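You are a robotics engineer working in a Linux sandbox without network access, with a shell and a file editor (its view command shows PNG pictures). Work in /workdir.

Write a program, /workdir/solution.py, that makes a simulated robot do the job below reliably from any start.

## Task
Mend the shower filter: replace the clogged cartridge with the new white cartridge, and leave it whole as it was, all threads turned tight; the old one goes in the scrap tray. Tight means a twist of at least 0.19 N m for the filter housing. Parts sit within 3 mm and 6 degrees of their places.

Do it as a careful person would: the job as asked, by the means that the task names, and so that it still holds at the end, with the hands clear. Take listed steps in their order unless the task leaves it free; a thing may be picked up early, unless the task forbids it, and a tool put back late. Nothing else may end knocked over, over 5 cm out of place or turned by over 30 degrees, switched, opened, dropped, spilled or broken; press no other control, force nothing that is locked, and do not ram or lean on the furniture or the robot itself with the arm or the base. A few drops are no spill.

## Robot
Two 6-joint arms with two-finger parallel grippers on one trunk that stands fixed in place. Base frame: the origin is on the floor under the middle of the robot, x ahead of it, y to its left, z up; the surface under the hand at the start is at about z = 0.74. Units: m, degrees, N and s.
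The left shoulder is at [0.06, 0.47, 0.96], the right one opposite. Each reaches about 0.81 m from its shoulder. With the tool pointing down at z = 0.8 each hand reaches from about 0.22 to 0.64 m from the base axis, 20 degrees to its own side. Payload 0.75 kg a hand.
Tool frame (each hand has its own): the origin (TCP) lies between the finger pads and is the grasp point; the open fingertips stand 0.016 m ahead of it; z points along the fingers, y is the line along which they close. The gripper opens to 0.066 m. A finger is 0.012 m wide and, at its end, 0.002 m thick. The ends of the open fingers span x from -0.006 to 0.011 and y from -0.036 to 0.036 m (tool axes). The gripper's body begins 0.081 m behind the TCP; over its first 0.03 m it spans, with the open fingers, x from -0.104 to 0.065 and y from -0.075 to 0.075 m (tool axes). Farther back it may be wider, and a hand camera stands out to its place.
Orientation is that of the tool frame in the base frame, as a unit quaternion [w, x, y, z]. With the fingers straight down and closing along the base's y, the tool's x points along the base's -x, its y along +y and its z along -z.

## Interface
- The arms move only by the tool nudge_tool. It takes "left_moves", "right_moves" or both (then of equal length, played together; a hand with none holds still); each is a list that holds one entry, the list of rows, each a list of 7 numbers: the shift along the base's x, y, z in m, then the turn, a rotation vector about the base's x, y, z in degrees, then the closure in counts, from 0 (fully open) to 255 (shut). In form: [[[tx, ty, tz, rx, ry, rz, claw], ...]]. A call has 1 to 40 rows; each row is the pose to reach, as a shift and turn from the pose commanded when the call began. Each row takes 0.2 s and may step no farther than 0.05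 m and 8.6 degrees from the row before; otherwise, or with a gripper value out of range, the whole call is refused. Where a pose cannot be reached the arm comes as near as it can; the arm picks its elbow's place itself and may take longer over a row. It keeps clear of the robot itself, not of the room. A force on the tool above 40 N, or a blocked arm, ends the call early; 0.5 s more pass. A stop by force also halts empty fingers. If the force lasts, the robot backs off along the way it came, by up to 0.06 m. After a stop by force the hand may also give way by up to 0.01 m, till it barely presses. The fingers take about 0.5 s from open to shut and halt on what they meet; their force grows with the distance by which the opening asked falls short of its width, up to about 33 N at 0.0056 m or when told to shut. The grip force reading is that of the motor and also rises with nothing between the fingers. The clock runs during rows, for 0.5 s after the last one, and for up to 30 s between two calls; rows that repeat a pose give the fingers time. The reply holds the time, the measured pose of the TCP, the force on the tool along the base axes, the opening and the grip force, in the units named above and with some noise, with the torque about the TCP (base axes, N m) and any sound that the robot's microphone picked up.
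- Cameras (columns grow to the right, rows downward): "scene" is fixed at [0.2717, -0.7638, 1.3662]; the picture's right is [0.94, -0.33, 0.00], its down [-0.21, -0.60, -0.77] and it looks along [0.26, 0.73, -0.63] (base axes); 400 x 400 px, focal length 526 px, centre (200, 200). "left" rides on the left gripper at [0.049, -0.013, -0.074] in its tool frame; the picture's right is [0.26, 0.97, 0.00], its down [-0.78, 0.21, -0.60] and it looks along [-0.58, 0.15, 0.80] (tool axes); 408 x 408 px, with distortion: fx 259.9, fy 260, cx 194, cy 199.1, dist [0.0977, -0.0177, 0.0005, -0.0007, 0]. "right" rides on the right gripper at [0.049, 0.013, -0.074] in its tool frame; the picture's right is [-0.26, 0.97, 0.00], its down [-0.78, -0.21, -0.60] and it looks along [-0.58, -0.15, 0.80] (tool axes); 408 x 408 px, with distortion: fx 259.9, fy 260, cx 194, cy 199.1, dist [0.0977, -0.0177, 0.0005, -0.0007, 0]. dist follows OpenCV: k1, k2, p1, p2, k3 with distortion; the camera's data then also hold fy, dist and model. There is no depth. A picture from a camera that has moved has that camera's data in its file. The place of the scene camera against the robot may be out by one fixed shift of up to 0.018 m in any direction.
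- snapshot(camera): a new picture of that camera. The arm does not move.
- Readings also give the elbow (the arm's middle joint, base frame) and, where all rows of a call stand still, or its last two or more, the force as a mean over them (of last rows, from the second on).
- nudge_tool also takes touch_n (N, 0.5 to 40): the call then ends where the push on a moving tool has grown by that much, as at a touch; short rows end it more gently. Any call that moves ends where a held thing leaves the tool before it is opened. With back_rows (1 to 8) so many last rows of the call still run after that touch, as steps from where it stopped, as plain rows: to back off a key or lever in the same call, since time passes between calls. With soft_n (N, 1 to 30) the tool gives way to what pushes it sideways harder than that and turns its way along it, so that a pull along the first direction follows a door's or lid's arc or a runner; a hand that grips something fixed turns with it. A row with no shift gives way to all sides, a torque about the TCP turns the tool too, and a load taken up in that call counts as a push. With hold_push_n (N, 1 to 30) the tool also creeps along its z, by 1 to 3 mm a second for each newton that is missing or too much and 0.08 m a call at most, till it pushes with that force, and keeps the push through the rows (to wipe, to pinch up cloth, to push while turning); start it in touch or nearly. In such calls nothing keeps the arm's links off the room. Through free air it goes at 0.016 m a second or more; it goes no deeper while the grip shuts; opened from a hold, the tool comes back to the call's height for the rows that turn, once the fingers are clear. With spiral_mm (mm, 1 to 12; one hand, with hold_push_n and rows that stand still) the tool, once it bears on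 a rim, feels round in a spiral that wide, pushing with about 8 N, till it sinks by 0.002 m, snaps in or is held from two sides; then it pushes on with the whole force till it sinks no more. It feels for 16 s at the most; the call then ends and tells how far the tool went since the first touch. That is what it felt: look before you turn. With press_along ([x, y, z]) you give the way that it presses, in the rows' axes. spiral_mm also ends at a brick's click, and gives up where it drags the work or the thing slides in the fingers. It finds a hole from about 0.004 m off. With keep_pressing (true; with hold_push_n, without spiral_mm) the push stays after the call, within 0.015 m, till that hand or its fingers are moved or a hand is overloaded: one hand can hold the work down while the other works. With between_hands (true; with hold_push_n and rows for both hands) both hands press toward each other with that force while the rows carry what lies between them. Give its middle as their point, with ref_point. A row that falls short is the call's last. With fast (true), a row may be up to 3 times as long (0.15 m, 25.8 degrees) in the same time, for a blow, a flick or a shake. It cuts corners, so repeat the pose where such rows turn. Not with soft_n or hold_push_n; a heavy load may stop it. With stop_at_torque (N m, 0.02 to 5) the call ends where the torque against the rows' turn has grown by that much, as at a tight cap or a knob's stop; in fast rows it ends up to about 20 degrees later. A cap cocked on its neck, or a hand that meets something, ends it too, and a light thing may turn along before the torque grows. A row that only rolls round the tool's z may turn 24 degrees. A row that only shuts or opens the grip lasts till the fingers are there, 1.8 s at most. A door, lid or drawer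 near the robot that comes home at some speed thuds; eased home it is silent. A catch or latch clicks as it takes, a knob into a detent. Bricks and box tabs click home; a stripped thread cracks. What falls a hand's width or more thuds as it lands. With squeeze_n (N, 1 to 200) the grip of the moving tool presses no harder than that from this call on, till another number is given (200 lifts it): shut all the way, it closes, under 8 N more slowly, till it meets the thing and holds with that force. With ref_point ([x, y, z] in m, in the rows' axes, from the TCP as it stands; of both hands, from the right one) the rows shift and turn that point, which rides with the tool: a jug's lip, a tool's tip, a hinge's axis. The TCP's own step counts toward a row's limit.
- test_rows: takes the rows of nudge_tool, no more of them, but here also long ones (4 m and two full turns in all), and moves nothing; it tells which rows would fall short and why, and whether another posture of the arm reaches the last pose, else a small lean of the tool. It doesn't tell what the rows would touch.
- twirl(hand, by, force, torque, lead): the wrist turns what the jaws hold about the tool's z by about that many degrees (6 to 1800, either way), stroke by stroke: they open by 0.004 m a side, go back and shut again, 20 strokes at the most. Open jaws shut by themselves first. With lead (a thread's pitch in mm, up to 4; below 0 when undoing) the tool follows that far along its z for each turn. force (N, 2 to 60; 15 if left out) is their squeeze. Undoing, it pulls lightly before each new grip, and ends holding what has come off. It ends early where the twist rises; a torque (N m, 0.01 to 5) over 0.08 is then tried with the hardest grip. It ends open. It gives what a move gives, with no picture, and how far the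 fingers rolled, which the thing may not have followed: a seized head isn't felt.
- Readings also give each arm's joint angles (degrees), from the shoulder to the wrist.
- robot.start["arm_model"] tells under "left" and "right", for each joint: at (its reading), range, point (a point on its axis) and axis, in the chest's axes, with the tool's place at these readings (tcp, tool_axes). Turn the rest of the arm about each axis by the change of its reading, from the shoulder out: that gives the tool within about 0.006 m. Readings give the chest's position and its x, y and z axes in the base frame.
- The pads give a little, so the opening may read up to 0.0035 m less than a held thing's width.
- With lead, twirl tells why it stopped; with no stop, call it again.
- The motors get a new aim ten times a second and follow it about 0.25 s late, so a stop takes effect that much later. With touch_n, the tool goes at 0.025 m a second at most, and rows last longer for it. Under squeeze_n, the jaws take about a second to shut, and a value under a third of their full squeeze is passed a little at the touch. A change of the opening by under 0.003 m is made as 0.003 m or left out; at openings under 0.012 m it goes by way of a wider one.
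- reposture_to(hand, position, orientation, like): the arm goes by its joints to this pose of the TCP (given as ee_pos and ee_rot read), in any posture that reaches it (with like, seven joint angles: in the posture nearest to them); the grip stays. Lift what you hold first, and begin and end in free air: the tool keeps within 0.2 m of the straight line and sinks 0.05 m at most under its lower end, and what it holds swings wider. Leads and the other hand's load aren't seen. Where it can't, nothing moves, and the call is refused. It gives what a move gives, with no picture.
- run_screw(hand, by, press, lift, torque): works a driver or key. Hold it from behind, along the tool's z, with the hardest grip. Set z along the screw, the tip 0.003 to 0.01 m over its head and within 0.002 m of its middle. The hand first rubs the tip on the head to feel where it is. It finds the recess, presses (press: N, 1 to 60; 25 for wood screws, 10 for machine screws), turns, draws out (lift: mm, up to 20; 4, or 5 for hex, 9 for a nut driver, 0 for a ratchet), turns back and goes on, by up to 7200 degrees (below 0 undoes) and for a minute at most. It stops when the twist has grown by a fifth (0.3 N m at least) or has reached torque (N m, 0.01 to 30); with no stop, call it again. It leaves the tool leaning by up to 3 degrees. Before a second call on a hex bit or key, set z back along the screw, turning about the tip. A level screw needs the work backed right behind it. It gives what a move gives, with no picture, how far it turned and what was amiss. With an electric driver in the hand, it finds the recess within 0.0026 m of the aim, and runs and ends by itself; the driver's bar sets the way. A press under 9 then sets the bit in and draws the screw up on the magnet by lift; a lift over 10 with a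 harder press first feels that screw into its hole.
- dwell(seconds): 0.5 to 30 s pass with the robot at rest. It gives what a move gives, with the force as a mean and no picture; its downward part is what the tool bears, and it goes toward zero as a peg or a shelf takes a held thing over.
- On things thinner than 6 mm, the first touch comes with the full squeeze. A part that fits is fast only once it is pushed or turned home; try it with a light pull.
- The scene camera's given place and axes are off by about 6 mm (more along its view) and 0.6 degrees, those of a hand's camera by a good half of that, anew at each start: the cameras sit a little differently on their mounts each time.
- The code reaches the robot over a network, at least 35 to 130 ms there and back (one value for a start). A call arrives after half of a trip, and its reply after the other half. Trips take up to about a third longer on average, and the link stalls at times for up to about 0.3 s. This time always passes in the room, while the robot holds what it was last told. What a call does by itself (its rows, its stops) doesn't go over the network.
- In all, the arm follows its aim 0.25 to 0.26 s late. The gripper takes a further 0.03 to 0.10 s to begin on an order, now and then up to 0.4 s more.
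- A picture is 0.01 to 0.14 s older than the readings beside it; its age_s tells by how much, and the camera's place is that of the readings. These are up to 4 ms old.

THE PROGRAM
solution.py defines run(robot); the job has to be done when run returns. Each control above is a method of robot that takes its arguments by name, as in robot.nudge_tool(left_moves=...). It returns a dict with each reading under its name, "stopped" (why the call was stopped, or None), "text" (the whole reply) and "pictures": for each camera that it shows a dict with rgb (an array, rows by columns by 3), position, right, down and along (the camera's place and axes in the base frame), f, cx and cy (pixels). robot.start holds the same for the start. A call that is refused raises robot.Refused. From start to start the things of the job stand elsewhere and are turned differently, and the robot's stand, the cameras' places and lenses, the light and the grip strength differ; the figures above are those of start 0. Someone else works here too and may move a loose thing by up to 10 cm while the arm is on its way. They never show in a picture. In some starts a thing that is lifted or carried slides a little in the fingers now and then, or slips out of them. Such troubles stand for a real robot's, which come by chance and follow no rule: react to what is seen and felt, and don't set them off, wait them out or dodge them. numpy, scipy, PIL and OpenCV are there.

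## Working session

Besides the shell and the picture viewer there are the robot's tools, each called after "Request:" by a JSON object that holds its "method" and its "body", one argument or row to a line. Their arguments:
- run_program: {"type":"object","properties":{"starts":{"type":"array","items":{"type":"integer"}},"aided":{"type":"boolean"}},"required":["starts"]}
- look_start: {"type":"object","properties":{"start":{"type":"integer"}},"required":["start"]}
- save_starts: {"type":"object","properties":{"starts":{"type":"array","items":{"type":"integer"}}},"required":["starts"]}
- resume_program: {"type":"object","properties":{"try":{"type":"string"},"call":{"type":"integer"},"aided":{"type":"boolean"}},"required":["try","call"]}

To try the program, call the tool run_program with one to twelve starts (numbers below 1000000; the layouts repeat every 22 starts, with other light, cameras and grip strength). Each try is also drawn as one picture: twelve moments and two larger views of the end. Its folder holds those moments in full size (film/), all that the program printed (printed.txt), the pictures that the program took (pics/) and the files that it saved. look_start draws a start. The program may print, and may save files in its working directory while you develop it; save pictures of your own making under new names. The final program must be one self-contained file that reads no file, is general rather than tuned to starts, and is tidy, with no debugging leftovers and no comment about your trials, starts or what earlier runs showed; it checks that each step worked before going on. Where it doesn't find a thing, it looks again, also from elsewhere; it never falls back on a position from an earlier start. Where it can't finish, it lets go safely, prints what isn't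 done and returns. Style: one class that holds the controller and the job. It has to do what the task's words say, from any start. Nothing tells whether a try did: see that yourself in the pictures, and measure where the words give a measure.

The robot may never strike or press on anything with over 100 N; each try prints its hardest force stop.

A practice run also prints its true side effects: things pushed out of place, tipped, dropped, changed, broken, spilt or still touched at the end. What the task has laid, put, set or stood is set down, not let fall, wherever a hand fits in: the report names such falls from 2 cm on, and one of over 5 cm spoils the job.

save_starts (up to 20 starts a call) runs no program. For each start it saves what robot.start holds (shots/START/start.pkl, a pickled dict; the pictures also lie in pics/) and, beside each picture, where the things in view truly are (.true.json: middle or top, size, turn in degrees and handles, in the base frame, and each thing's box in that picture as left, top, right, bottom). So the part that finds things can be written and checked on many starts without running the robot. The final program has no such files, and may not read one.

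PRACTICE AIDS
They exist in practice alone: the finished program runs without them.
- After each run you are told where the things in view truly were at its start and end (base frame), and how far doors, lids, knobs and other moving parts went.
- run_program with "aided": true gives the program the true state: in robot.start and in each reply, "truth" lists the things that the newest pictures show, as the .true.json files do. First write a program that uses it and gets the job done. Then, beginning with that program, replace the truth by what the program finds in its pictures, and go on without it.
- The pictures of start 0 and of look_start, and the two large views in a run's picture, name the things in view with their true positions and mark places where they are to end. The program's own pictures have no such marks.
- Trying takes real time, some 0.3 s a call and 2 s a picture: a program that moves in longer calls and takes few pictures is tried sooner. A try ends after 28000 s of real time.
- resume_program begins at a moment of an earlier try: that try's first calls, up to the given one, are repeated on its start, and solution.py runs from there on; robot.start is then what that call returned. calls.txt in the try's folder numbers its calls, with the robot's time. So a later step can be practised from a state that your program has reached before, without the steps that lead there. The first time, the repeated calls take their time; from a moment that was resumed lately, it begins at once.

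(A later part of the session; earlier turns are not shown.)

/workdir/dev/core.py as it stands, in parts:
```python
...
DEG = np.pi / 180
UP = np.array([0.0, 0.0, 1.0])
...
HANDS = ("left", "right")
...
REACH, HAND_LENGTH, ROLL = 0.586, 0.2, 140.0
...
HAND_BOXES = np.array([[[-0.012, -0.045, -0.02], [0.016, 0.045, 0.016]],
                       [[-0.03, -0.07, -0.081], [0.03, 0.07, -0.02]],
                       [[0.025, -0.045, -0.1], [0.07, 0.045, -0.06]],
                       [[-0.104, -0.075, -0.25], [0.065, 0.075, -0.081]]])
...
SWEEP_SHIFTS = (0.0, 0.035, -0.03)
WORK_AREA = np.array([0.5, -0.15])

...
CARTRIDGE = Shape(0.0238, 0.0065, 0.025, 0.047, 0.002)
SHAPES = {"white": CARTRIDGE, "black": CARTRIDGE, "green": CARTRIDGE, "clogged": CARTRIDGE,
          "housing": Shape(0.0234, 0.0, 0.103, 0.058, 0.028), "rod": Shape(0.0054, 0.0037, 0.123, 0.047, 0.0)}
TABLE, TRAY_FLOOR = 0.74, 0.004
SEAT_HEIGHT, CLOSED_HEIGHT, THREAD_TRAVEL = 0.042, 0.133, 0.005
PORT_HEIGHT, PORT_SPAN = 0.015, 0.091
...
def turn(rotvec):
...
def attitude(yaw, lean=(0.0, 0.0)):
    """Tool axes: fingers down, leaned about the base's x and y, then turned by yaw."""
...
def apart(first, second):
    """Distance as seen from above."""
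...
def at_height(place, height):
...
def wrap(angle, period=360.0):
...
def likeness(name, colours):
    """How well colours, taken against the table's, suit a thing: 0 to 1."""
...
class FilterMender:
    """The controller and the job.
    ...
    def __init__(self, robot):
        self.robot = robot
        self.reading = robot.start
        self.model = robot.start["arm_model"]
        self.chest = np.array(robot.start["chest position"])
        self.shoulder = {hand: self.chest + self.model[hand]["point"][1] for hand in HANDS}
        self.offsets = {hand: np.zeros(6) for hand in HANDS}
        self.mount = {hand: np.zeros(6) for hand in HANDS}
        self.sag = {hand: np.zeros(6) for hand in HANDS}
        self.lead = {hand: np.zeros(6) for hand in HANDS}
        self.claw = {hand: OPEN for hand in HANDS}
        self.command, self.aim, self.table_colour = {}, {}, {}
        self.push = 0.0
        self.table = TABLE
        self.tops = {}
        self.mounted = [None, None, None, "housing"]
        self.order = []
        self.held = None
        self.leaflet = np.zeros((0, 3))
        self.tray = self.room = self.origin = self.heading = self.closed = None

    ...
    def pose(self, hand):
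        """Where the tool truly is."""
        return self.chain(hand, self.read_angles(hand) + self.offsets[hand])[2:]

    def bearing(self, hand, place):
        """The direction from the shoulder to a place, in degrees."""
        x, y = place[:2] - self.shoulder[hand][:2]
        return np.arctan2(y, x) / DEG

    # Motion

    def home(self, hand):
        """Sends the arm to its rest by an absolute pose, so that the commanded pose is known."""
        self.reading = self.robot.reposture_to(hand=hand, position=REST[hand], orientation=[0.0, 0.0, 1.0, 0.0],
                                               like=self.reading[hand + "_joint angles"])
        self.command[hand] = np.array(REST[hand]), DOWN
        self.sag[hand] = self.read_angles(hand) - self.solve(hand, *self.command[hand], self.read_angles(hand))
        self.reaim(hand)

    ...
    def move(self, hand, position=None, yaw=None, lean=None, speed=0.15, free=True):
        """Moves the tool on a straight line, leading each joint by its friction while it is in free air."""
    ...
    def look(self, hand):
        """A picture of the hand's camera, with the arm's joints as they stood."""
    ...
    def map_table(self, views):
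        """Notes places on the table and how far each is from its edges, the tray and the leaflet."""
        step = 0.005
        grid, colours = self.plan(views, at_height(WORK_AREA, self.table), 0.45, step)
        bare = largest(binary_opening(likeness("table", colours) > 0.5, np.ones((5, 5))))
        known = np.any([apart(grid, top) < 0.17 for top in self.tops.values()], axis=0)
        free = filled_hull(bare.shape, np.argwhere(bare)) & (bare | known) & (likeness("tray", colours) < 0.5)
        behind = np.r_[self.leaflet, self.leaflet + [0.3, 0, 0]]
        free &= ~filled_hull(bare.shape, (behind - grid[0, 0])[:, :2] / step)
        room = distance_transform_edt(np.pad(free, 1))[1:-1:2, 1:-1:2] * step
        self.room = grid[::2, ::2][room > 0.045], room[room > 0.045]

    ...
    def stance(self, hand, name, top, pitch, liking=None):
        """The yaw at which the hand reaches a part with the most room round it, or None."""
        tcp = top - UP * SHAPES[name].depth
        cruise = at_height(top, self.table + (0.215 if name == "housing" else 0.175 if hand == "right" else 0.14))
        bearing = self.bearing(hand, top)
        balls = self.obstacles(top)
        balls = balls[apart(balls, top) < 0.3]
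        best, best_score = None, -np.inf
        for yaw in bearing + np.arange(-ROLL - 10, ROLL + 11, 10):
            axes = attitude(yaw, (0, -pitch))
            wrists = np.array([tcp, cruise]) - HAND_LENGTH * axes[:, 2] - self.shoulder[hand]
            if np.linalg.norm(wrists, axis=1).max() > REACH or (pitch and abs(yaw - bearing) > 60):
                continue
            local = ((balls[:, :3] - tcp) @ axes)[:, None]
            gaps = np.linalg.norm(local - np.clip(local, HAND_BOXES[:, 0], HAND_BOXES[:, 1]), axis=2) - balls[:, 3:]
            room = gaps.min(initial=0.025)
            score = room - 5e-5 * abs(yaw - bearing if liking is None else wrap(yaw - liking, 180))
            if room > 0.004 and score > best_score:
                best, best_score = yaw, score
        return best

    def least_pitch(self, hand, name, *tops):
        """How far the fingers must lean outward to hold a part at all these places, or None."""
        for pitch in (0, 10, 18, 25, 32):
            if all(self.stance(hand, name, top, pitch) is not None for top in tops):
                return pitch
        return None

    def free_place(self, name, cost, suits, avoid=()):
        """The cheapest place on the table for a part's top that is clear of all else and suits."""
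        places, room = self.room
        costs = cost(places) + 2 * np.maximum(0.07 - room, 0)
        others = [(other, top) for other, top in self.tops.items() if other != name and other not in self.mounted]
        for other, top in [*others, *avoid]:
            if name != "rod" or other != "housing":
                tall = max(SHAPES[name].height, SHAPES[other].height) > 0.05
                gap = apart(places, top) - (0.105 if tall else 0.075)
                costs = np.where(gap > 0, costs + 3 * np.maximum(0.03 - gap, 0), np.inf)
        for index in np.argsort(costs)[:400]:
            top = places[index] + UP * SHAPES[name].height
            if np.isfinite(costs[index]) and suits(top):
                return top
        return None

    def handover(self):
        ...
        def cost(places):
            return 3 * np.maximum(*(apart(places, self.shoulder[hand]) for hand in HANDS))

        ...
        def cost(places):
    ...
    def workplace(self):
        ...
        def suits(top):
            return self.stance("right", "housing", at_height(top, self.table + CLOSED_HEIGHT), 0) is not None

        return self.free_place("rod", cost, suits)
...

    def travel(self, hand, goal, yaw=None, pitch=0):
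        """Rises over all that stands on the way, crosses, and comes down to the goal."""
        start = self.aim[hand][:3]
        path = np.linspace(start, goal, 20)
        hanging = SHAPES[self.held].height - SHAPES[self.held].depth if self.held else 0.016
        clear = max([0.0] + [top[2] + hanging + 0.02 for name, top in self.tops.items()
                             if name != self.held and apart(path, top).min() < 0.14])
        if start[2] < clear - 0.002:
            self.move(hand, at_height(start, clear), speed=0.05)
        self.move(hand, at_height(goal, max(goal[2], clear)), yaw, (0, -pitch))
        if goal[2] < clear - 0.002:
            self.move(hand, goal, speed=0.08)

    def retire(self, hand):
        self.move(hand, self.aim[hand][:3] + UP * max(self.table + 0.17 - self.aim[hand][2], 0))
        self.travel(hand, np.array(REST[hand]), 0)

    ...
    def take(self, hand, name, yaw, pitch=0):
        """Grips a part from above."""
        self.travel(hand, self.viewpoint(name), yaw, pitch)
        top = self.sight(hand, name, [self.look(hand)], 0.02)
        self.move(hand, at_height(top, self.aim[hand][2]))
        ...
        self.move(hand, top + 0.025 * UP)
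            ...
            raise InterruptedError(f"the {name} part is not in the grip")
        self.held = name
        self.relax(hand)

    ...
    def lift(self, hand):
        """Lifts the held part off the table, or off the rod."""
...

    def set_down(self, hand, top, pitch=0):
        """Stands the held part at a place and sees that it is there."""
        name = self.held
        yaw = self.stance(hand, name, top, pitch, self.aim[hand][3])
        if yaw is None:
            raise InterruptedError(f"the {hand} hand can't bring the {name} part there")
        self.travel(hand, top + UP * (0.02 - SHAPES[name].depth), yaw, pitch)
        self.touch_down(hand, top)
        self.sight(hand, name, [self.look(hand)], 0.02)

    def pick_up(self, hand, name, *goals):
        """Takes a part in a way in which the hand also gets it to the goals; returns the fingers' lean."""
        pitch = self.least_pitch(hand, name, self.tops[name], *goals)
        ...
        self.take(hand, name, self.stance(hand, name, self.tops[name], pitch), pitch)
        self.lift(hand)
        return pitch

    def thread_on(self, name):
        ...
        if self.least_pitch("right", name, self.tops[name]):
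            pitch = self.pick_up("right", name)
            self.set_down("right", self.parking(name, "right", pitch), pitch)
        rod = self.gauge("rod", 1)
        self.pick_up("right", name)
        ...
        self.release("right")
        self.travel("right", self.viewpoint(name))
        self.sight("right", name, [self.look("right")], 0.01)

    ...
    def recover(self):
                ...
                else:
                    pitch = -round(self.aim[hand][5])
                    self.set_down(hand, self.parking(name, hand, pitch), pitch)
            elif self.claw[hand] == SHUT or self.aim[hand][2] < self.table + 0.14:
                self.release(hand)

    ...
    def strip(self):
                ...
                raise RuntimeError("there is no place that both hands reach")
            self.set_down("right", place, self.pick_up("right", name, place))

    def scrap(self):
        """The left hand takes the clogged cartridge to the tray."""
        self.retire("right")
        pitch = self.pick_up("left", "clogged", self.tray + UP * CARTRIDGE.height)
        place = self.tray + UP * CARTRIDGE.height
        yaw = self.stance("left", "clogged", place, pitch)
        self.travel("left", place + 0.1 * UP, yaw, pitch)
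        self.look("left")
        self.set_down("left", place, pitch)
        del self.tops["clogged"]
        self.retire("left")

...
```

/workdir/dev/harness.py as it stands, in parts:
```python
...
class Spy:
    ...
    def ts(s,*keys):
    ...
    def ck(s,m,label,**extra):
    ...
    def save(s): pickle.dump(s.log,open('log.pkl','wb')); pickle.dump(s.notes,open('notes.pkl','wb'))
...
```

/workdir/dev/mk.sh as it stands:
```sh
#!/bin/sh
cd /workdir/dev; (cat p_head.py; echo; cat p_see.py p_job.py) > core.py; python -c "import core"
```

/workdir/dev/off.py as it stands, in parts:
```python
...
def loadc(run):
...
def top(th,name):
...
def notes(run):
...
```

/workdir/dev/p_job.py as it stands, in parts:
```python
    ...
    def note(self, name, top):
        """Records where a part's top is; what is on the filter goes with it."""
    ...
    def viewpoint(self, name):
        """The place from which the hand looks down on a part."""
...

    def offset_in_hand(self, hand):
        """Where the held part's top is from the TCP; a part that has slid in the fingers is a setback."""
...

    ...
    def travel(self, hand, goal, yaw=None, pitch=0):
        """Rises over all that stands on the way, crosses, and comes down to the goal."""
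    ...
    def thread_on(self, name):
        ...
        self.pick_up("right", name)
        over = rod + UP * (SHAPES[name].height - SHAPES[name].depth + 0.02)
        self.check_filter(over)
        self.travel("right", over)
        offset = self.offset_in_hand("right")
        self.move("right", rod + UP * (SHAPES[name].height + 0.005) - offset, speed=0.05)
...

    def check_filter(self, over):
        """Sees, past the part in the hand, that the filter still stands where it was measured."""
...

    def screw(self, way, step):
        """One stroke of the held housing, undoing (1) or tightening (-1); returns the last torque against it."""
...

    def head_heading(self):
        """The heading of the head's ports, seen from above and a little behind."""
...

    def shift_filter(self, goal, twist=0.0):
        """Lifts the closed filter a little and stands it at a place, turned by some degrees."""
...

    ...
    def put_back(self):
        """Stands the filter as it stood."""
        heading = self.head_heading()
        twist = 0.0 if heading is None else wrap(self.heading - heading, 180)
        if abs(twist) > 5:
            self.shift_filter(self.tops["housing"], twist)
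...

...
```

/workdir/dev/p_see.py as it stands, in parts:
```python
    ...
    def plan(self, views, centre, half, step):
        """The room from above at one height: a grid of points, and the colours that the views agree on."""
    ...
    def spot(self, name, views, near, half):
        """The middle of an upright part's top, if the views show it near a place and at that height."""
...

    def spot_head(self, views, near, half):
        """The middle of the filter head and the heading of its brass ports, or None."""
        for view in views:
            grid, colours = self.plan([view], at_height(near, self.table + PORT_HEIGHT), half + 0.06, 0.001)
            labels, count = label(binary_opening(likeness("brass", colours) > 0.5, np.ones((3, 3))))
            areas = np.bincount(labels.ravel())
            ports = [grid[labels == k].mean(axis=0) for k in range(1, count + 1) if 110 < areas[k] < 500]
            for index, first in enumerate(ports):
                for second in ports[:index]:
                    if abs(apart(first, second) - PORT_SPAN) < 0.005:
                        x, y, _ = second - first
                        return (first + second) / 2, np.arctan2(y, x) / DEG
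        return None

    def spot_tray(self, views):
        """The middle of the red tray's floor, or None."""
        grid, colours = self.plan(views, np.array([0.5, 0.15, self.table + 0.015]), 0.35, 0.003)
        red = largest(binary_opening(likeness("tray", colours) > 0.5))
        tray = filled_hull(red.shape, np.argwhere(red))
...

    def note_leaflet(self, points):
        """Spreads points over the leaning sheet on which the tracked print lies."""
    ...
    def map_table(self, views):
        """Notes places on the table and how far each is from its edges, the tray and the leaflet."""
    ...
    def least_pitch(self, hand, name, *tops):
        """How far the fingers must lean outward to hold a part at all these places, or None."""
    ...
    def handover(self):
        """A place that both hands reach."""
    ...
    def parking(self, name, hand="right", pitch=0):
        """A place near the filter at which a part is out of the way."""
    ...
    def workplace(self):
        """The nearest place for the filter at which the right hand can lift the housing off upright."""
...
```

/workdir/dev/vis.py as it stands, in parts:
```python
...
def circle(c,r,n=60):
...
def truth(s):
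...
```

```bash
cd /workdir/dev; python - <<'EOF'
p='/workdir/dev/p_see.py'; s=open(p).read()
a=s.index('    def spot_head'); b=s.index('    def spot_tray')
s=s[:a]+'''    def spot_head(self, views, near, half):
        """The middle of the filter head and the heading of its two brass ports, or None."""
        step = 0.0015
        plans = [self.plan([view], at_height(near, self.table + PORT_HEIGHT), half + 0.06, step) for view in views]
        shown = np.sum([np.isfinite(colours[..., 0]) for _, colours in plans], axis=0)
        brass = np.sum([likeness("brass", colours) for _, colours in plans], axis=0) / np.maximum(shown, 1)
        brass = cv2.GaussianBlur(brass, (0, 0), 0.005 / step)
        grid, best = plans[0][0], (0.0, None, None)
        within = np.abs(grid[..., :2] - near[:2]).max(axis=2) < half
        for heading in range(0, 180, 2):
            arm = np.round(turn(UP * heading * DEG)[:2, 0] * PORT_SPAN / 2 / step).astype(int)
            scores = np.sqrt(np.roll(brass, arm, (0, 1)) * np.roll(brass, -arm, (0, 1))) * within
            if scores.max() > best[0]:
                best = scores.max(), grid[np.unravel_index(scores.argmax(), scores.shape)], heading
        self.score = best[0], 0
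        return best[1:] if best[0] > 0.2 else None

'''+s[b:]
open(p,'w').write(s)
EOF
./mk.sh
cat > t2.py <<'EOF'
from off import *
for s in range(22,33):
    m,V=loadc(f'012_start{s}'); th=V['right'][-1]['truth']; t0=time.time()
    vs=V['right']
    housing=m.spot('housing',vs,at_height(WORK_AREA,TABLE+CLOSED_HEIGHT),.35); o=[]
    for near,half in ((housing,.004),(housing+[.07,-.05,0],.15),(housing+[0,-.18,0],.1),(housing+[.17,0,0],.1)):
        head=m.spot_head(vs,near,half); o.append(f"{m.score[0]:.2f} "+('None' if head is None else f"{((head[0]-housing)[:2]*1000).round()} {wrap(head[1]-th['filter head']['yaw'],180):.0f}"))
    print(s,' | '.join(o),round(time.time()-t0,1))
m,V=loadc('012_start22')
for run in ('015_start22','016_start22'):
  for v in notes(run):
    m.mount['right'],m.offsets['right']=v['cal']; th=v['truth']; t=top(th,'filter head')+[-.0025,0,0]
    if apart(v['pose'][0],t)>.03: continue
    head=m.spot_head([v],t,.01); print(v['call'],v['tag'],f"{m.score[0]:.2f} "+('None' if head is None else f"{((head[0]-t)[:2]*1000).round()} {wrap(head[1]-th['filter head']['yaw'],180):.0f}"),end=' ; ')
EOF
python t2.py
```

```text
22 0.42 [ 1. -1.] 1 | 0.42 [-0. -0.] 1 | 0.00 None | 0.02 None 1.6
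23 0.43 [-1. -1.] 0 | 0.43 [-2. -0.] 0 | 0.00 None | 0.00 None 1.6
24 0.35 [-2.  1.] -1 | 0.35 [-2. -0.] -1 | 0.00 None | 0.06 None 1.2
25 0.18 None | 0.18 None | 0.00 None | 0.07 None 1.3
26 0.41 [ 1. -1.] 1 | 0.41 [ 1. -0.] 1 | 0.00 None | 0.00 None 1.6
27 0.45 [-1. -1.] -1 | 0.45 [-2. -0.] -1 | 0.00 None | 0.08 None 1.6
28 0.29 [-2. -1.] -2 | 0.31 [-5. -2.] -2 | 0.00 None | 0.01 None 1.2
29 0.40 [ 1. -1.] 1 | 0.40 [ 1. -0.] 1 | 0.01 None | 0.06 None 1.6
30 0.42 [ 1. -1.] 1 | 0.41 [-0. -2.] 1 | 0.00 None | 0.07 None 1.5
31 0.41 [-1. -1.] 0 | 0.41 [-2. -0.] 0 | 0.00 None | 0.06 None 1.3
32 0.29 [1. 4.] 2 | 0.29 [1. 3.] 2 | 0.00 None | 0.09 None 1.4
257 lift0 0.45 [ 1. -1.] -4 ; 259 lift 0.42 [-1. -1.] -4 ; 261 lift 0.41 [-1. -2.] -4 ; 263 lift 0.42 [ 1. -1.] -4 ; 265 lift 0.41 [ 1. -2.] -4 ; 279 green_rod 0.00 None ; 282 green_rod 0.11 None ; 293 green_around 0.60 [ 2. -1.] 4 ; 297 green_gripped 0.59 [ 1. -1.] 4 ; 299 green_held 0.59 [ 2. -1.] 2 ; 320 black_rod 0.00 None ; 323 black_rod 0.50 [-1.  2.] 4 ; 338 black_around 0.59 [ 2. -1.] 4 ; 342 black_gripped 0.59 [ 2. -1.] 4 ; 344 black_held 0.59 [ 2. -1.] 2 ; 361 clogged_rod 0.55 [ 1. -4.] 2 ; 364 clogged_rod 0.58 [1. 2.] 2 ; 378 clogged_around 0.51 [ 1. -1.] 4 ; 382 clogged_gripped 0.54 [ 1. -1.] 4 ; 384 clogged_held 0.59 [ 2. -1.] 2 ; 399 rod 0.45 [ 1. -4.] 0 ; 402 rod 0.59 [ 2. -1.] 2 ; 405 rod 0.57 [1. 2.] 2 ; 438 white_held 0.58 [ 2. -1.] 2 ; 442 white_over 0.59 [ 2. -1.] 2 ; 450 white_rod 0.59 [ 1. -1.] 2 ; 476 black_held 0.58 [ 1. -1.] 2 ; 484 black_over 0.58 [ 1. -1.] 2 ; 492 black_rod 0.58 [ 2. -1.] 2 ; 520 green_held 0.59 [ 2. -1.] 2 ; 528 green_over 0.58 [ 2. -1.] 2 ; 536 green_rod 0.59 [ 1. -1.] 2 ; 539 green_rod 0.00 None ; 542 green_rod 0.13 None ; 566 housing_held 0.00 None ; 573 lower 0.00 None ; 575 lower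 0.00 None ; 577 lower 0.00 None ; 579 lower 0.00 None ; 592 disc 0.07 None ; 599 disc 0.00 None ; 625 disc 0.00 None ; 632 disc 0.00 None ; 658 disc 0.00 None ; 667 disc 0.00 None ; 
```

```bash
cd /workdir/dev; python - <<'EOF'
p='/workdir/dev/p_see.py'; s=open(p).read()
s=s.replace("best[0] > 0.2 else","best[0] > 0.15 else")
open(p,'w').write(s)
p='/workdir/dev/p_job.py'; s=open(p).read()
a=s.index('    def check_filter'); b=s.index('    def screw(')
s=s[:a]+s[b:]
a=s.index('    def head_heading'); b=s.index('    def shift_filter')
s=s[:a]+s[b:]
s=s.replace('''    def offset_in_hand(''','''    def sight_head(self, place):
        """The head's middle and heading, seen from a place over it with its ports beside the fingers."""
        rod = self.tops["rod"]
        bearing = self.bearing("right", rod)
        for change in (0, 30, -30, 60, -60, 90):
            self.travel("right", place, bearing + wrap(self.heading + 90 + change - bearing, 180))
            head = self.spot_head([self.look("right")], rod, 0.012)
            if head is not None and apart(head[0], rod) < 0.006:
                return head
        raise InterruptedError("the filter is not where it was measured")

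    def offset_in_hand(''')
s=s.replace('''        over = rod + UP * (SHAPES[name].height - SHAPES[name].depth + 0.02)
        self.check_filter(over)
        self.travel("right", over)
''','''        self.sight_head(rod + UP * (SHAPES[name].height - SHAPES[name].depth + 0.02))
''')
s=s.replace('''        heading = self.head_heading()
        twist = 0.0 if heading is None else wrap(self.heading - heading, 180)
''','''        twist = wrap(self.heading - self.sight_head(self.viewpoint("housing"))[1], 180)
''')
open(p,'w').write(s)
EOF
./mk.sh
cat > t3.py <<'EOF'
from off import *
ims=[]
for s in range(22,33):
    m,V=loadc(f'012_start{s}'); th=V['right'][-1]['truth']; t0=time.time(); vs=V['right']
    housing=m.spot('housing',vs,at_height(WORK_AREA,TABLE+CLOSED_HEIGHT),.35); white=m.spot('white',vs,at_height(WORK_AREA,TABLE+.025),.35)
    m.note_leaflet(m.leaf['right']); m.tray=m.spot_tray(V['left'])
    m.table=(housing[2]-CLOSED_HEIGHT+white[2]-.025)/2
    m.tops={'housing':housing,'white':white,'rod':housing-UP*.01}; m.map_table(vs)
    im=np.zeros((330,300,3),np.uint8)+40
    P=lambda p:(int((0.35-p[1])*300),int((1.1-p[0])*300))
    for p,r in zip(*m.room): cv2.circle(im,P(p),2,(int(min(r*2000,200)),)*3,-1)
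    for p in m.leaflet: cv2.circle(im,P(p),1,(0,int((p[2]-.7)*800),255),-1)
    cv2.circle(im,P(housing),9,(255,0,0),1); cv2.circle(im,P(white),7,(255,255,255),-1); cv2.circle(im,P(m.tray),15,(0,0,255),1)
    o=[m.least_pitch('right','housing',housing)]
    if o[0]!=0:
        w=m.workplace(); o.append(('work',None if w is None else (round(apart(w,housing),3),m.least_pitch('right','housing',housing,at_height(w,housing[2])))))
        m.note('housing',at_height(w,housing[2]))
    cv2.circle(im,P(m.tops['rod']),9,(255,0,0),-1)
    # clearance of the turning hand from the leaflet
    tcp=m.tops['housing']-UP*.028; g=9
    for yaw in range(0,360,10):
        local=((m.leaflet-tcp)@attitude(yaw))[:,None]; g=min(g,np.linalg.norm(local-np.clip(local,HAND_BOXES[:,0],HAND_BOXES[:,1]),axis=2).min())
    o.append(f'leaf {g:.3f}')
    for n,c in (('housing',(255,150,0)),('green',(0,255,0)),('black',(0,0,0)),('clogged',(0,90,160))):
        m.mounted.pop(); m.held=n
        if n!='housing': m.order.insert(0,n)
        p=m.handover() if n=='clogged' else m.parking(n); m.tops[n]=p; m.held=None; cv2.circle(im,P(p),7,c,-1)
    o.append(('hand',p[:2].round(2),m.least_pitch('right','clogged',m.tops['rod']-UP*.056,p),m.least_pitch('left','clogged',p,m.tray+UP*.025)))
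    del m.tops['clogged']
    o.append([m.least_pitch('right',n,m.tops[n]) for n in ('white','black','green','housing')])
    print(s,*o,round(time.time()-t0,1)); cv2.putText(im,str(s),(4,14),0,.5,(0,255,255),1); ims.append(im)
ims.append(ims[0]*0); cv2.imwrite('v.png',np.vstack([np.hstack(ims[i:i+4]) for i in (0,4,8)]))
EOF
python t3.py
```

```text
22 0 leaf 0.098 ('hand', array([0.34, 0.  ]), 0, 0) [25, 0, 0, 0] 0.8
23 0 leaf 0.183 ('hand', array([0.48, 0.  ]), 25, 18) [None, 0, 0, 0] 0.9
24 0 leaf 0.078 ('hand', array([0.28, 0.  ]), 0, 0) [0, 0, 0, 0] 1.1
25 10 ('work', (np.float64(0.067), 10)) leaf 0.135 ('hand', array([0.34, 0.  ]), 0, 0) [0, 0, 0, 0] 1.0
26 0 leaf 0.157 ('hand', array([0.35, 0.  ]), 0, 0) [0, 0, 0, 0] 1.0
27 0 leaf 0.046 ('hand', array([0.25, 0.  ]), 0, 0) [0, 0, 0, 0] 0.8
28 0 leaf 0.059 ('hand', array([ 0.28, -0.03]), 0, 0) [18, 0, 0, 0] 0.8
29 0 leaf 0.070 ('hand', array([0.29, 0.  ]), 0, 0) [0, 0, 0, 0] 0.8
30 0 leaf 0.100 ('hand', array([0.24, 0.  ]), 0, 0) [0, 0, 0, 0] 0.7
31 0 leaf 0.055 ('hand', array([0.29, 0.  ]), 0, 0) [0, 0, 0, 0] 0.8
32 10 ('work', (np.float64(0.067), 10)) leaf 0.142 ('hand', array([ 0.33, -0.04]), 0, 10) [0, 0, 0, 0] 1.1
```

View /workdir/dev/v.png

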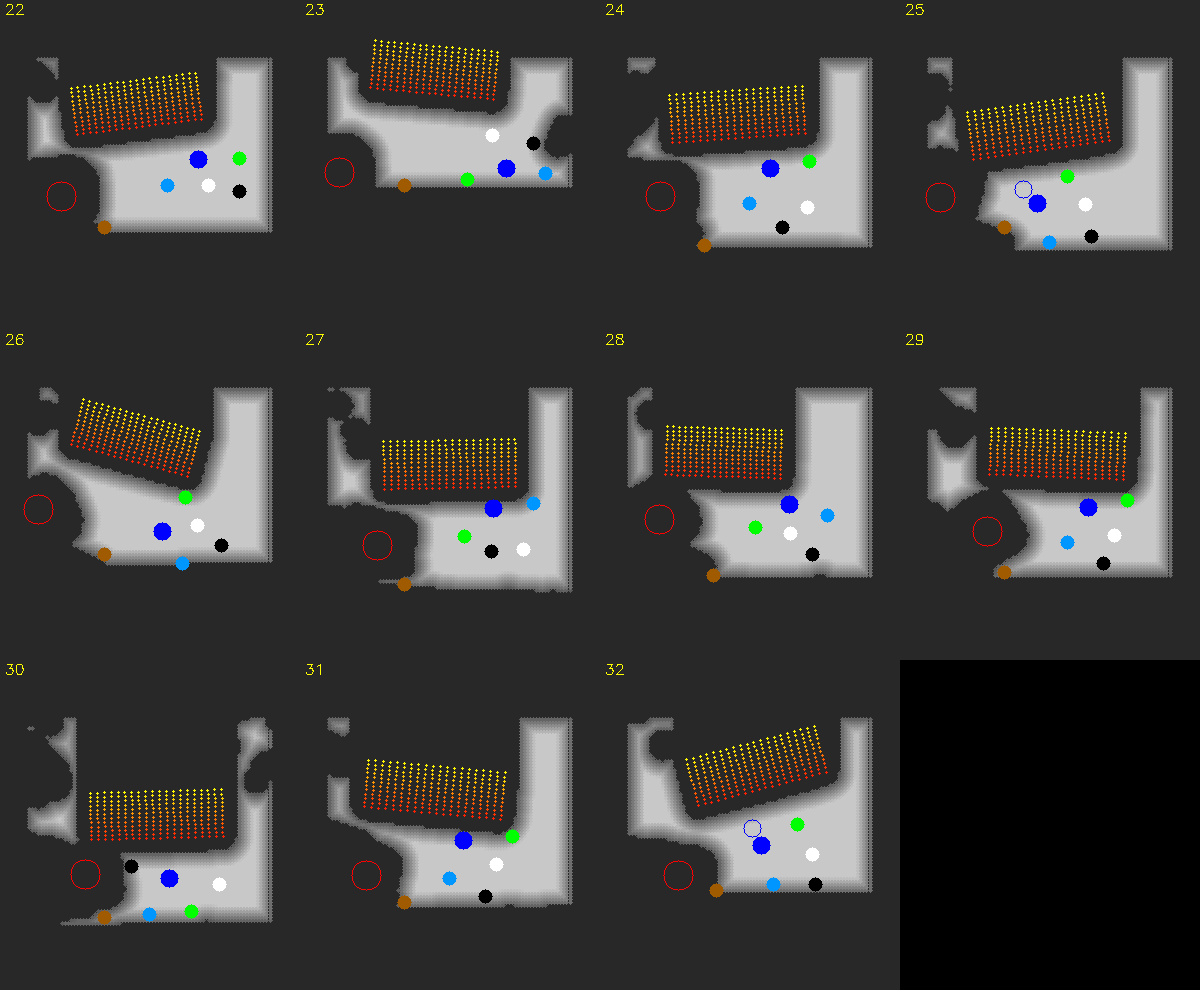

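```bash
cd /workdir/dev; python - <<'EOF'
p='/workdir/dev/p_head.py'; s=open(p).read()
s=s.replace('0.123, 0.047, 0.0)','0.123, 0.011, 0.0)')
s=s.replace('''        self.held = None
''','''        self.held, self.pitch = None, 0
''')
s=s.replace("WORK_AREA = np.array([0.5, -0.15])","WORK_AREA = np.array([0.5, -0.22])")
s=s.replace('''    # Motion
''','''    def reaches(self, hand, position, yaw, lean):
        return np.linalg.norm(position - HAND_LENGTH * attitude(yaw, lean)[:, 2] - self.shoulder[hand]) <= REACH

    def lean_for(self, hand, position, yaw, pitch):
        """The fingers' lean at a position: the pitch, and as much more outward as it takes to get there."""
        outward = turn(UP * (self.bearing(hand, position) - yaw) * DEG)[:2, :2] @ [0, -1]
        leans = [[0, -pitch] + more * outward for more in range(0, 40, 3)]
        return next((lean for lean in leans if self.reaches(hand, position, yaw, lean)), leans[-1])

    # Motion
''')
open(p,'w').write(s)
p='/workdir/dev/p_see.py'; s=open(p).read()
s=s.replace('''        cruise = at_height(top, self.table + (0.215 if name == "housing" else 0.175 if hand == "right" else 0.14))
''','''        above = at_height(top, self.table + 0.215) if name == "housing" else top + 0.05 * UP
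''')
s=s.replace('''            axes = attitude(yaw, (0, -pitch))
            wrists = np.array([tcp, cruise]) - HAND_LENGTH * axes[:, 2] - self.shoulder[hand]
            if np.linalg.norm(wrists, axis=1).max() > REACH or (pitch and abs(yaw - bearing) > 60):
                continue
            local = ((balls[:, :3] - tcp) @ axes)[:, None]
''','''            within = all(self.reaches(hand, position, yaw, (0, -pitch)) for position in (tcp, above))
            if not within or (pitch and abs(yaw - bearing) > 60):
                continue
            local = ((balls[:, :3] - tcp) @ attitude(yaw, (0, -pitch)))[:, None]
''')
s=s.replace("for pitch in (0, 10, 18, 25, 32):","for pitch in (0, 10, 18, 25, 32, 40):")
s=s.replace('''return 3 * np.maximum(*(apart(places, self.shoulder[hand]) for hand in HANDS))''','''return np.maximum(*(apart(places, self.shoulder[hand]) for hand in HANDS))''')
s=s.replace("costs = cost(places) + 2 * np.maximum(0.07 - room, 0)","costs = cost(places) + 2 * np.maximum(0.08 - room, 0)")
s=s.replace("self.table), 0.45, step)","self.table), 0.5, step)")
s=s.replace('''            return self.stance("right", "housing", at_height(top, self.table + CLOSED_HEIGHT), 0) is not None
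''','''            closed = at_height(top, self.table + CLOSED_HEIGHT)
            passed = apart(np.linspace(self.tops["housing"], closed, 20), self.tops["white"]).min()
            return passed > 0.08 and self.stance("right", "housing", closed, 0) is not None
''')
open(p,'w').write(s)
p='/workdir/dev/p_job.py'; s=open(p).read()
s=s.replace('''    def travel(self, hand, goal, yaw=None, pitch=0):''','''    def travel(self, hand, goal, yaw, pitch=0):''')
s=s.replace('''            self.move(hand, at_height(start, clear), speed=0.05)
        self.move(hand, at_height(goal, max(goal[2], clear)), yaw, (0, -pitch))
        if goal[2] < clear - 0.002:
            self.move(hand, goal, speed=0.08)
''','''            high = at_height(start, clear)
            self.move(hand, high, lean=self.lean_for(hand, high, self.aim[hand][3], -self.aim[hand][5]), speed=0.05)
        high = at_height(goal, max(goal[2], clear))
        self.move(hand, high, yaw, self.lean_for(hand, high, yaw, pitch))
        if goal[2] < clear - 0.002:
            self.move(hand, goal, lean=self.lean_for(hand, goal, yaw, pitch), speed=0.08)
''')
s=s.replace('''        self.move(hand, self.aim[hand][:3] + UP * max(self.table + 0.17 - self.aim[hand][2], 0))
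''','')
s=s.replace('''        self.held = name
''','''        self.held, self.pitch = name, pitch
''')
s=s.replace('''    def set_down(self, hand, top, pitch=0):''','''    def set_down(self, hand, top):''')
s=s.replace('''        yaw = self.stance(hand, name, top, pitch, self.aim[hand][3])''','''        yaw = self.stance(hand, name, top, self.pitch, self.aim[hand][3])''')
s=s.replace('''SHAPES[name].depth), yaw, pitch)
        self.touch_down''','''SHAPES[name].depth), yaw, self.pitch)
        self.touch_down''')
s=s.replace('''gets it to the goals; returns the fingers' lean."""''','''gets it to the goals."""''')
s=s.replace('''        self.lift(hand)
        return pitch
''','''        self.lift(hand)
''')
s=s.replace('''            pitch = self.pick_up("right", name)
            self.set_down("right", self.parking(name, "right", pitch), pitch)
''','''            self.pick_up("right", name)
            self.set_down("right", self.parking(name, "right", self.pitch))
''')
s=s.replace('''        self.travel("right", self.viewpoint(name))
''','''        self.travel("right", self.viewpoint(name), self.aim["right"][3])
''')
s=s.replace('''                    pitch = -round(self.aim[hand][5])
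                    self.set_down(hand, self.parking(name, hand, pitch), pitch)
''','''                    self.set_down(hand, self.parking(name, hand, self.pitch))
''')
s=s.replace('''            self.set_down("right", place, self.pick_up("right", name, place))
''','''            self.pick_up("right", name, place)
            self.set_down("right", place)
''')
s=s.replace('''        pitch = self.pick_up("left", "clogged", self.tray + UP * CARTRIDGE.height)
        place = self.tray + UP * CARTRIDGE.height
        yaw = self.stance("left", "clogged", place, pitch)
        self.travel("left", place + 0.1 * UP, yaw, pitch)
        self.look("left")
        self.set_down("left", place, pitch)
''','''        place = self.tray + UP * CARTRIDGE.height
        self.pick_up("left", "clogged", place)
        yaw = self.stance("left", "clogged", place, self.pitch)
        self.travel("left", place + 0.1 * UP, yaw, self.pitch)
        self.look("left")
        self.set_down("left", place)
''')
open(p,'w').write(s)
EOF
./mk.sh; python t3.py
cat > drive.py <<'EOF'
import sys; sys.path.insert(0,'/workdir/dev')
import core, traceback, builtins
from core import *
from harness import *
NAMES={'housing':'filter housing','rod':'filter head','white':'white cartridge','black':'black cartridge','green':'green cartridge','clogged':'clogged cartridge'}
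def fmt(x):
    if isinstance(x,np.ndarray) and x.size<=3: return str((x*1000).round(1))
    if isinstance(x,(float,np.floating)): return f'{x:.3f}'
    if isinstance(x,list) and x and isinstance(x[0],dict): return f'<{len(x)}v>'
    if isinstance(x,tuple): return '('+' '.join(fmt(y) for y in x)+')'
    return str(x)[:40]
class Logged(FilterMender):
    depth=0
    def look(s,h):
        v=FilterMender.look(s,h); w={k:x for k,x in v.items() if k!='soft'}
        w.update(truth=dict(s.robot.truth),tag=sys._getframe(1).f_code.co_name+' '+str(s.held or ''),pose=s.pose(h),cal=(s.mount[h].copy(),s.offsets[h].copy()),call=s.robot.n(),width=s.reading[h+'_grip_width'],held=s.held,tops={k:x.copy() for k,x in s.tops.items()},mounted=list(s.mounted))
        s.robot.notes.append(w); return v
    def spot(s,name,views,near,half):
        r=FilterMender.spot(s,name,views,near,half); t=s.robot.truth.get(NAMES[name])
        e='' if r is None or t is None else 'err '+fmt(r-np.r_[t['centre'][:2],t['foot_top_z'][1]])
        s.robot.pr(' '*s.depth+'  spot',name,len(views),fmt(r),np.round(s.score,2),e); return r
    def spot_head(s,views,near,half):
        r=FilterMender.spot_head(s,views,near,half); s.robot.pr(' '*s.depth+'  head',len(views),fmt(r),round(s.score[0],2),fmt(near),s.robot.ts('head')); return r
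    def twisting(s,h):
        r=FilterMender.twisting(s,h); s.robot.pr(' '*s.depth+f"  tw {r:.2f} Tz {s.reading[h+'_ft_torque'][2]} yaw {s.aim[h][3]:.0f} Fz {s.reading[h+'_contact_force'][2]} push {s.push:.0f}",fmt(s.pose(h)[0]-s.aim[h][:3]),s.robot.ts('head','housing')); return r
def traced(n,state=False,ck=False):
    def f(s,*a,**k):
        if ck: s.robot.ck(s,f'{s.robot.n()}')
        c=s.robot.n(); s.robot.pr(' '*s.depth+n,*map(fmt,a)); s.depth+=1
        try: r=getattr(FilterMender,n)(s,*a,**k)
        except BaseException as e:
            s.robot.pr(' '*s.depth+'!!',n,type(e).__name__,e); raise
        finally: s.depth-=1
        if state:
            h=a[0] if a and isinstance(a[0],str) and a[0] in HANDS else 'right'; nm=s.held or (a[1] if len(a)>1 and isinstance(a[1],str) else None)
            p,R=s.pose(h); s.robot.pr(' '*s.depth+' =',fmt(r),'tcp',fmt(p),'err',fmt(p-s.aim[h][:3]),'F',s.reading[h+'_contact_force'],'w',s.reading[h+'_grip_width'],s.reading[h+'_gripper_force'],s.robot.ts(NAMES[nm]) if nm else '')
        return r
    setattr(Logged,n,f)
for n in 'search gauge sight_head release set_down pick_up shift_filter recover uncover draw_near calibrate touch_down retire right_up'.split():
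    if hasattr(FilterMender,n): traced(n)
for n in 'take lift lower screw offset_in_hand'.split(): traced(n,True)
for n in 'survey open_filter strip scrap refit thread_on tighten put_back'.split(): traced(n,False,True)
def finish(spy,m,go):
    def pr(*a): builtins.print(spy.n(),*a); spy.pr('PRINT',*a)
    core.print=pr
    try: go()
    except Exception: builtins.print(traceback.format_exc()[-900:]); spy.pr(traceback.format_exc())
    finally:
        for n,r in spy.log[1:]: r.pop('pictures',None)
        spy.ck(m,'end'); spy.save(); builtins.print('calls',spy.n(),'t',m.reading['t'])
def run(robot):
    spy=Spy(robot); m=Logged(spy); finish(spy,m,m.mend)
EOF
cat > ../solution.py <<'EOF'
import sys; sys.path.insert(0,'/workdir/dev')
from drive import run
EOF
python -c "import drive"
```

```text
22 0 leaf 0.098 ('hand', array([ 0.37, -0.02]), 0, 0) [18, 0, 0, 0] 1.3
23 0 leaf 0.183 ('hand', array([0.51, 0.  ]), 25, 25) [10, 0, 0, 0] 1.1
24 0 leaf 0.078 ('hand', array([ 0.31, -0.03]), 0, 0) [0, 0, 0, 0] 1.1
25 10 ('work', (np.float64(0.067), 10)) leaf 0.134 ('hand', array([0.38, 0.02]), 10, 0) [0, 0, 0, 0] 1.2
26 0 leaf 0.157 ('hand', array([0.37, 0.  ]), 0, 0) [0, 0, 0, 0] 1.0
27 0 leaf 0.046 ('hand', array([0.26, 0.  ]), 0, 0) [0, 0, 0, 0] 1.2
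28 0 leaf 0.059 ('hand', array([ 0.39, -0.01]), 0, 0) [0, 0, 0, 0] 1.2
29 0 leaf 0.070 ('hand', array([ 0.3 , -0.01]), 0, 0) [0, 0, 0, 0] 0.9
30 0 leaf 0.100 ('hand', array([0.24, 0.  ]), 0, 0) [0, 0, 0, 0] 1.2
31 0 leaf 0.055 ('hand', array([ 0.31, -0.02]), 0, 0) [0, 0, 0, 0] 1.1
32 10 ('work', (np.float64(0.067), 10)) leaf 0.142 ('hand', array([ 0.35, -0.07]), 0, 10) [0, 0, 0, 0] 1.2
```

Request:
{"method": "run_program", "body": {
  "starts": [22,25],
  "aided": true
}}

```text
start 22: the program ran to its end; ended at 1162 s after 852 calls; force stops 0; side effects: none; picture: runs/019_start22/film.png
truly, at the start (base frame, m): filter head middle [0.57, -0.313, 0.801], turned -81.0 degrees; white cartridge middle [0.484, -0.344, 0.752], turned -78.0 degrees; black cartridge middle [0.57, -0.313, 0.819], turned -81.0 degrees; green cartridge middle [0.57, -0.313, 0.844], turned -81.0 degrees; filter housing middle [0.57, -0.313, 0.821], turned -81.0 degrees; clogged cartridge middle [0.57, -0.313, 0.794], turned -81.0 degrees; scrap top [0.454, 0.149, 0.744], turned -86.0 degrees; scrap tray middle [0.454, 0.149, 0.751], turned -86.0 degrees
truly, at the end (base frame, m): filter head middle [0.562, -0.316, 0.801], turned -79.0 degrees; white cartridge middle [0.562, -0.316, 0.794], turned 107.0 degrees; black cartridge middle [0.562, -0.316, 0.819], turned 129.0 degrees; green cartridge middle [0.562, -0.316, 0.844], turned 143.0 degrees; filter housing middle [0.562, -0.316, 0.821], turned -84.0 degrees; clogged cartridge middle [0.462, 0.142, 0.756], turned -63.0 degrees; scrap top [0.455, 0.149, 0.744], turned -86.0 degrees; scrap tray middle [0.455, 0.149, 0.751], turned -86.0 degrees
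852 The filter is mended.
calls 852 t 1162.1

start 25: the program ran to its end; ended at 1082 s after 789 calls; force stops 0; side effects: none; picture: runs/019_start25/film.png
truly, at the start (base frame, m): filter head middle [0.479, -0.065, 0.801], turned -144.0 degrees; white cartridge middle [0.429, -0.27, 0.752], turned -90.0 degrees; black cartridge middle [0.479, -0.065, 0.819], turned -144.0 degrees; green cartridge middle [0.479, -0.065, 0.844], turned -144.0 degrees; filter housing middle [0.479, -0.065, 0.821], turned -144.0 degrees; clogged cartridge middle [0.479, -0.065, 0.794], turned -144.0 degrees; scrap top [0.442, 0.216, 0.744], turned -109.0 degrees; scrap tray middle [0.442, 0.216, 0.751], turned -109.0 degrees; leaflet middle [0.708, -0.108, 0.873], turned -83.0 degrees
truly, at the end (base frame, m): filter head middle [0.424, -0.12, 0.801], turned -141.0 degrees; white cartridge middle [0.424, -0.12, 0.794], turned 39.0 degrees; black cartridge middle [0.424, -0.12, 0.819], turned -59.0 degrees; green cartridge middle [0.424, -0.12, 0.844], turned 26.0 degrees; filter housing middle [0.424, -0.12, 0.821], turned -20.0 degrees; clogged cartridge middle [0.447, 0.217, 0.756], turned 67.0 degrees; scrap top [0.442, 0.216, 0.744], turned -109.0 degrees; leaflet middle [0.708, -0.108, 0.873], turned -83.0 degrees; scrap tray middle [0.442, 0.216, 0.751], turned -109.0 degrees
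789 Stopped: the right hand can't reach the filter. Not done: putting the filter back in its place.
calls 789 t 1081.6
```

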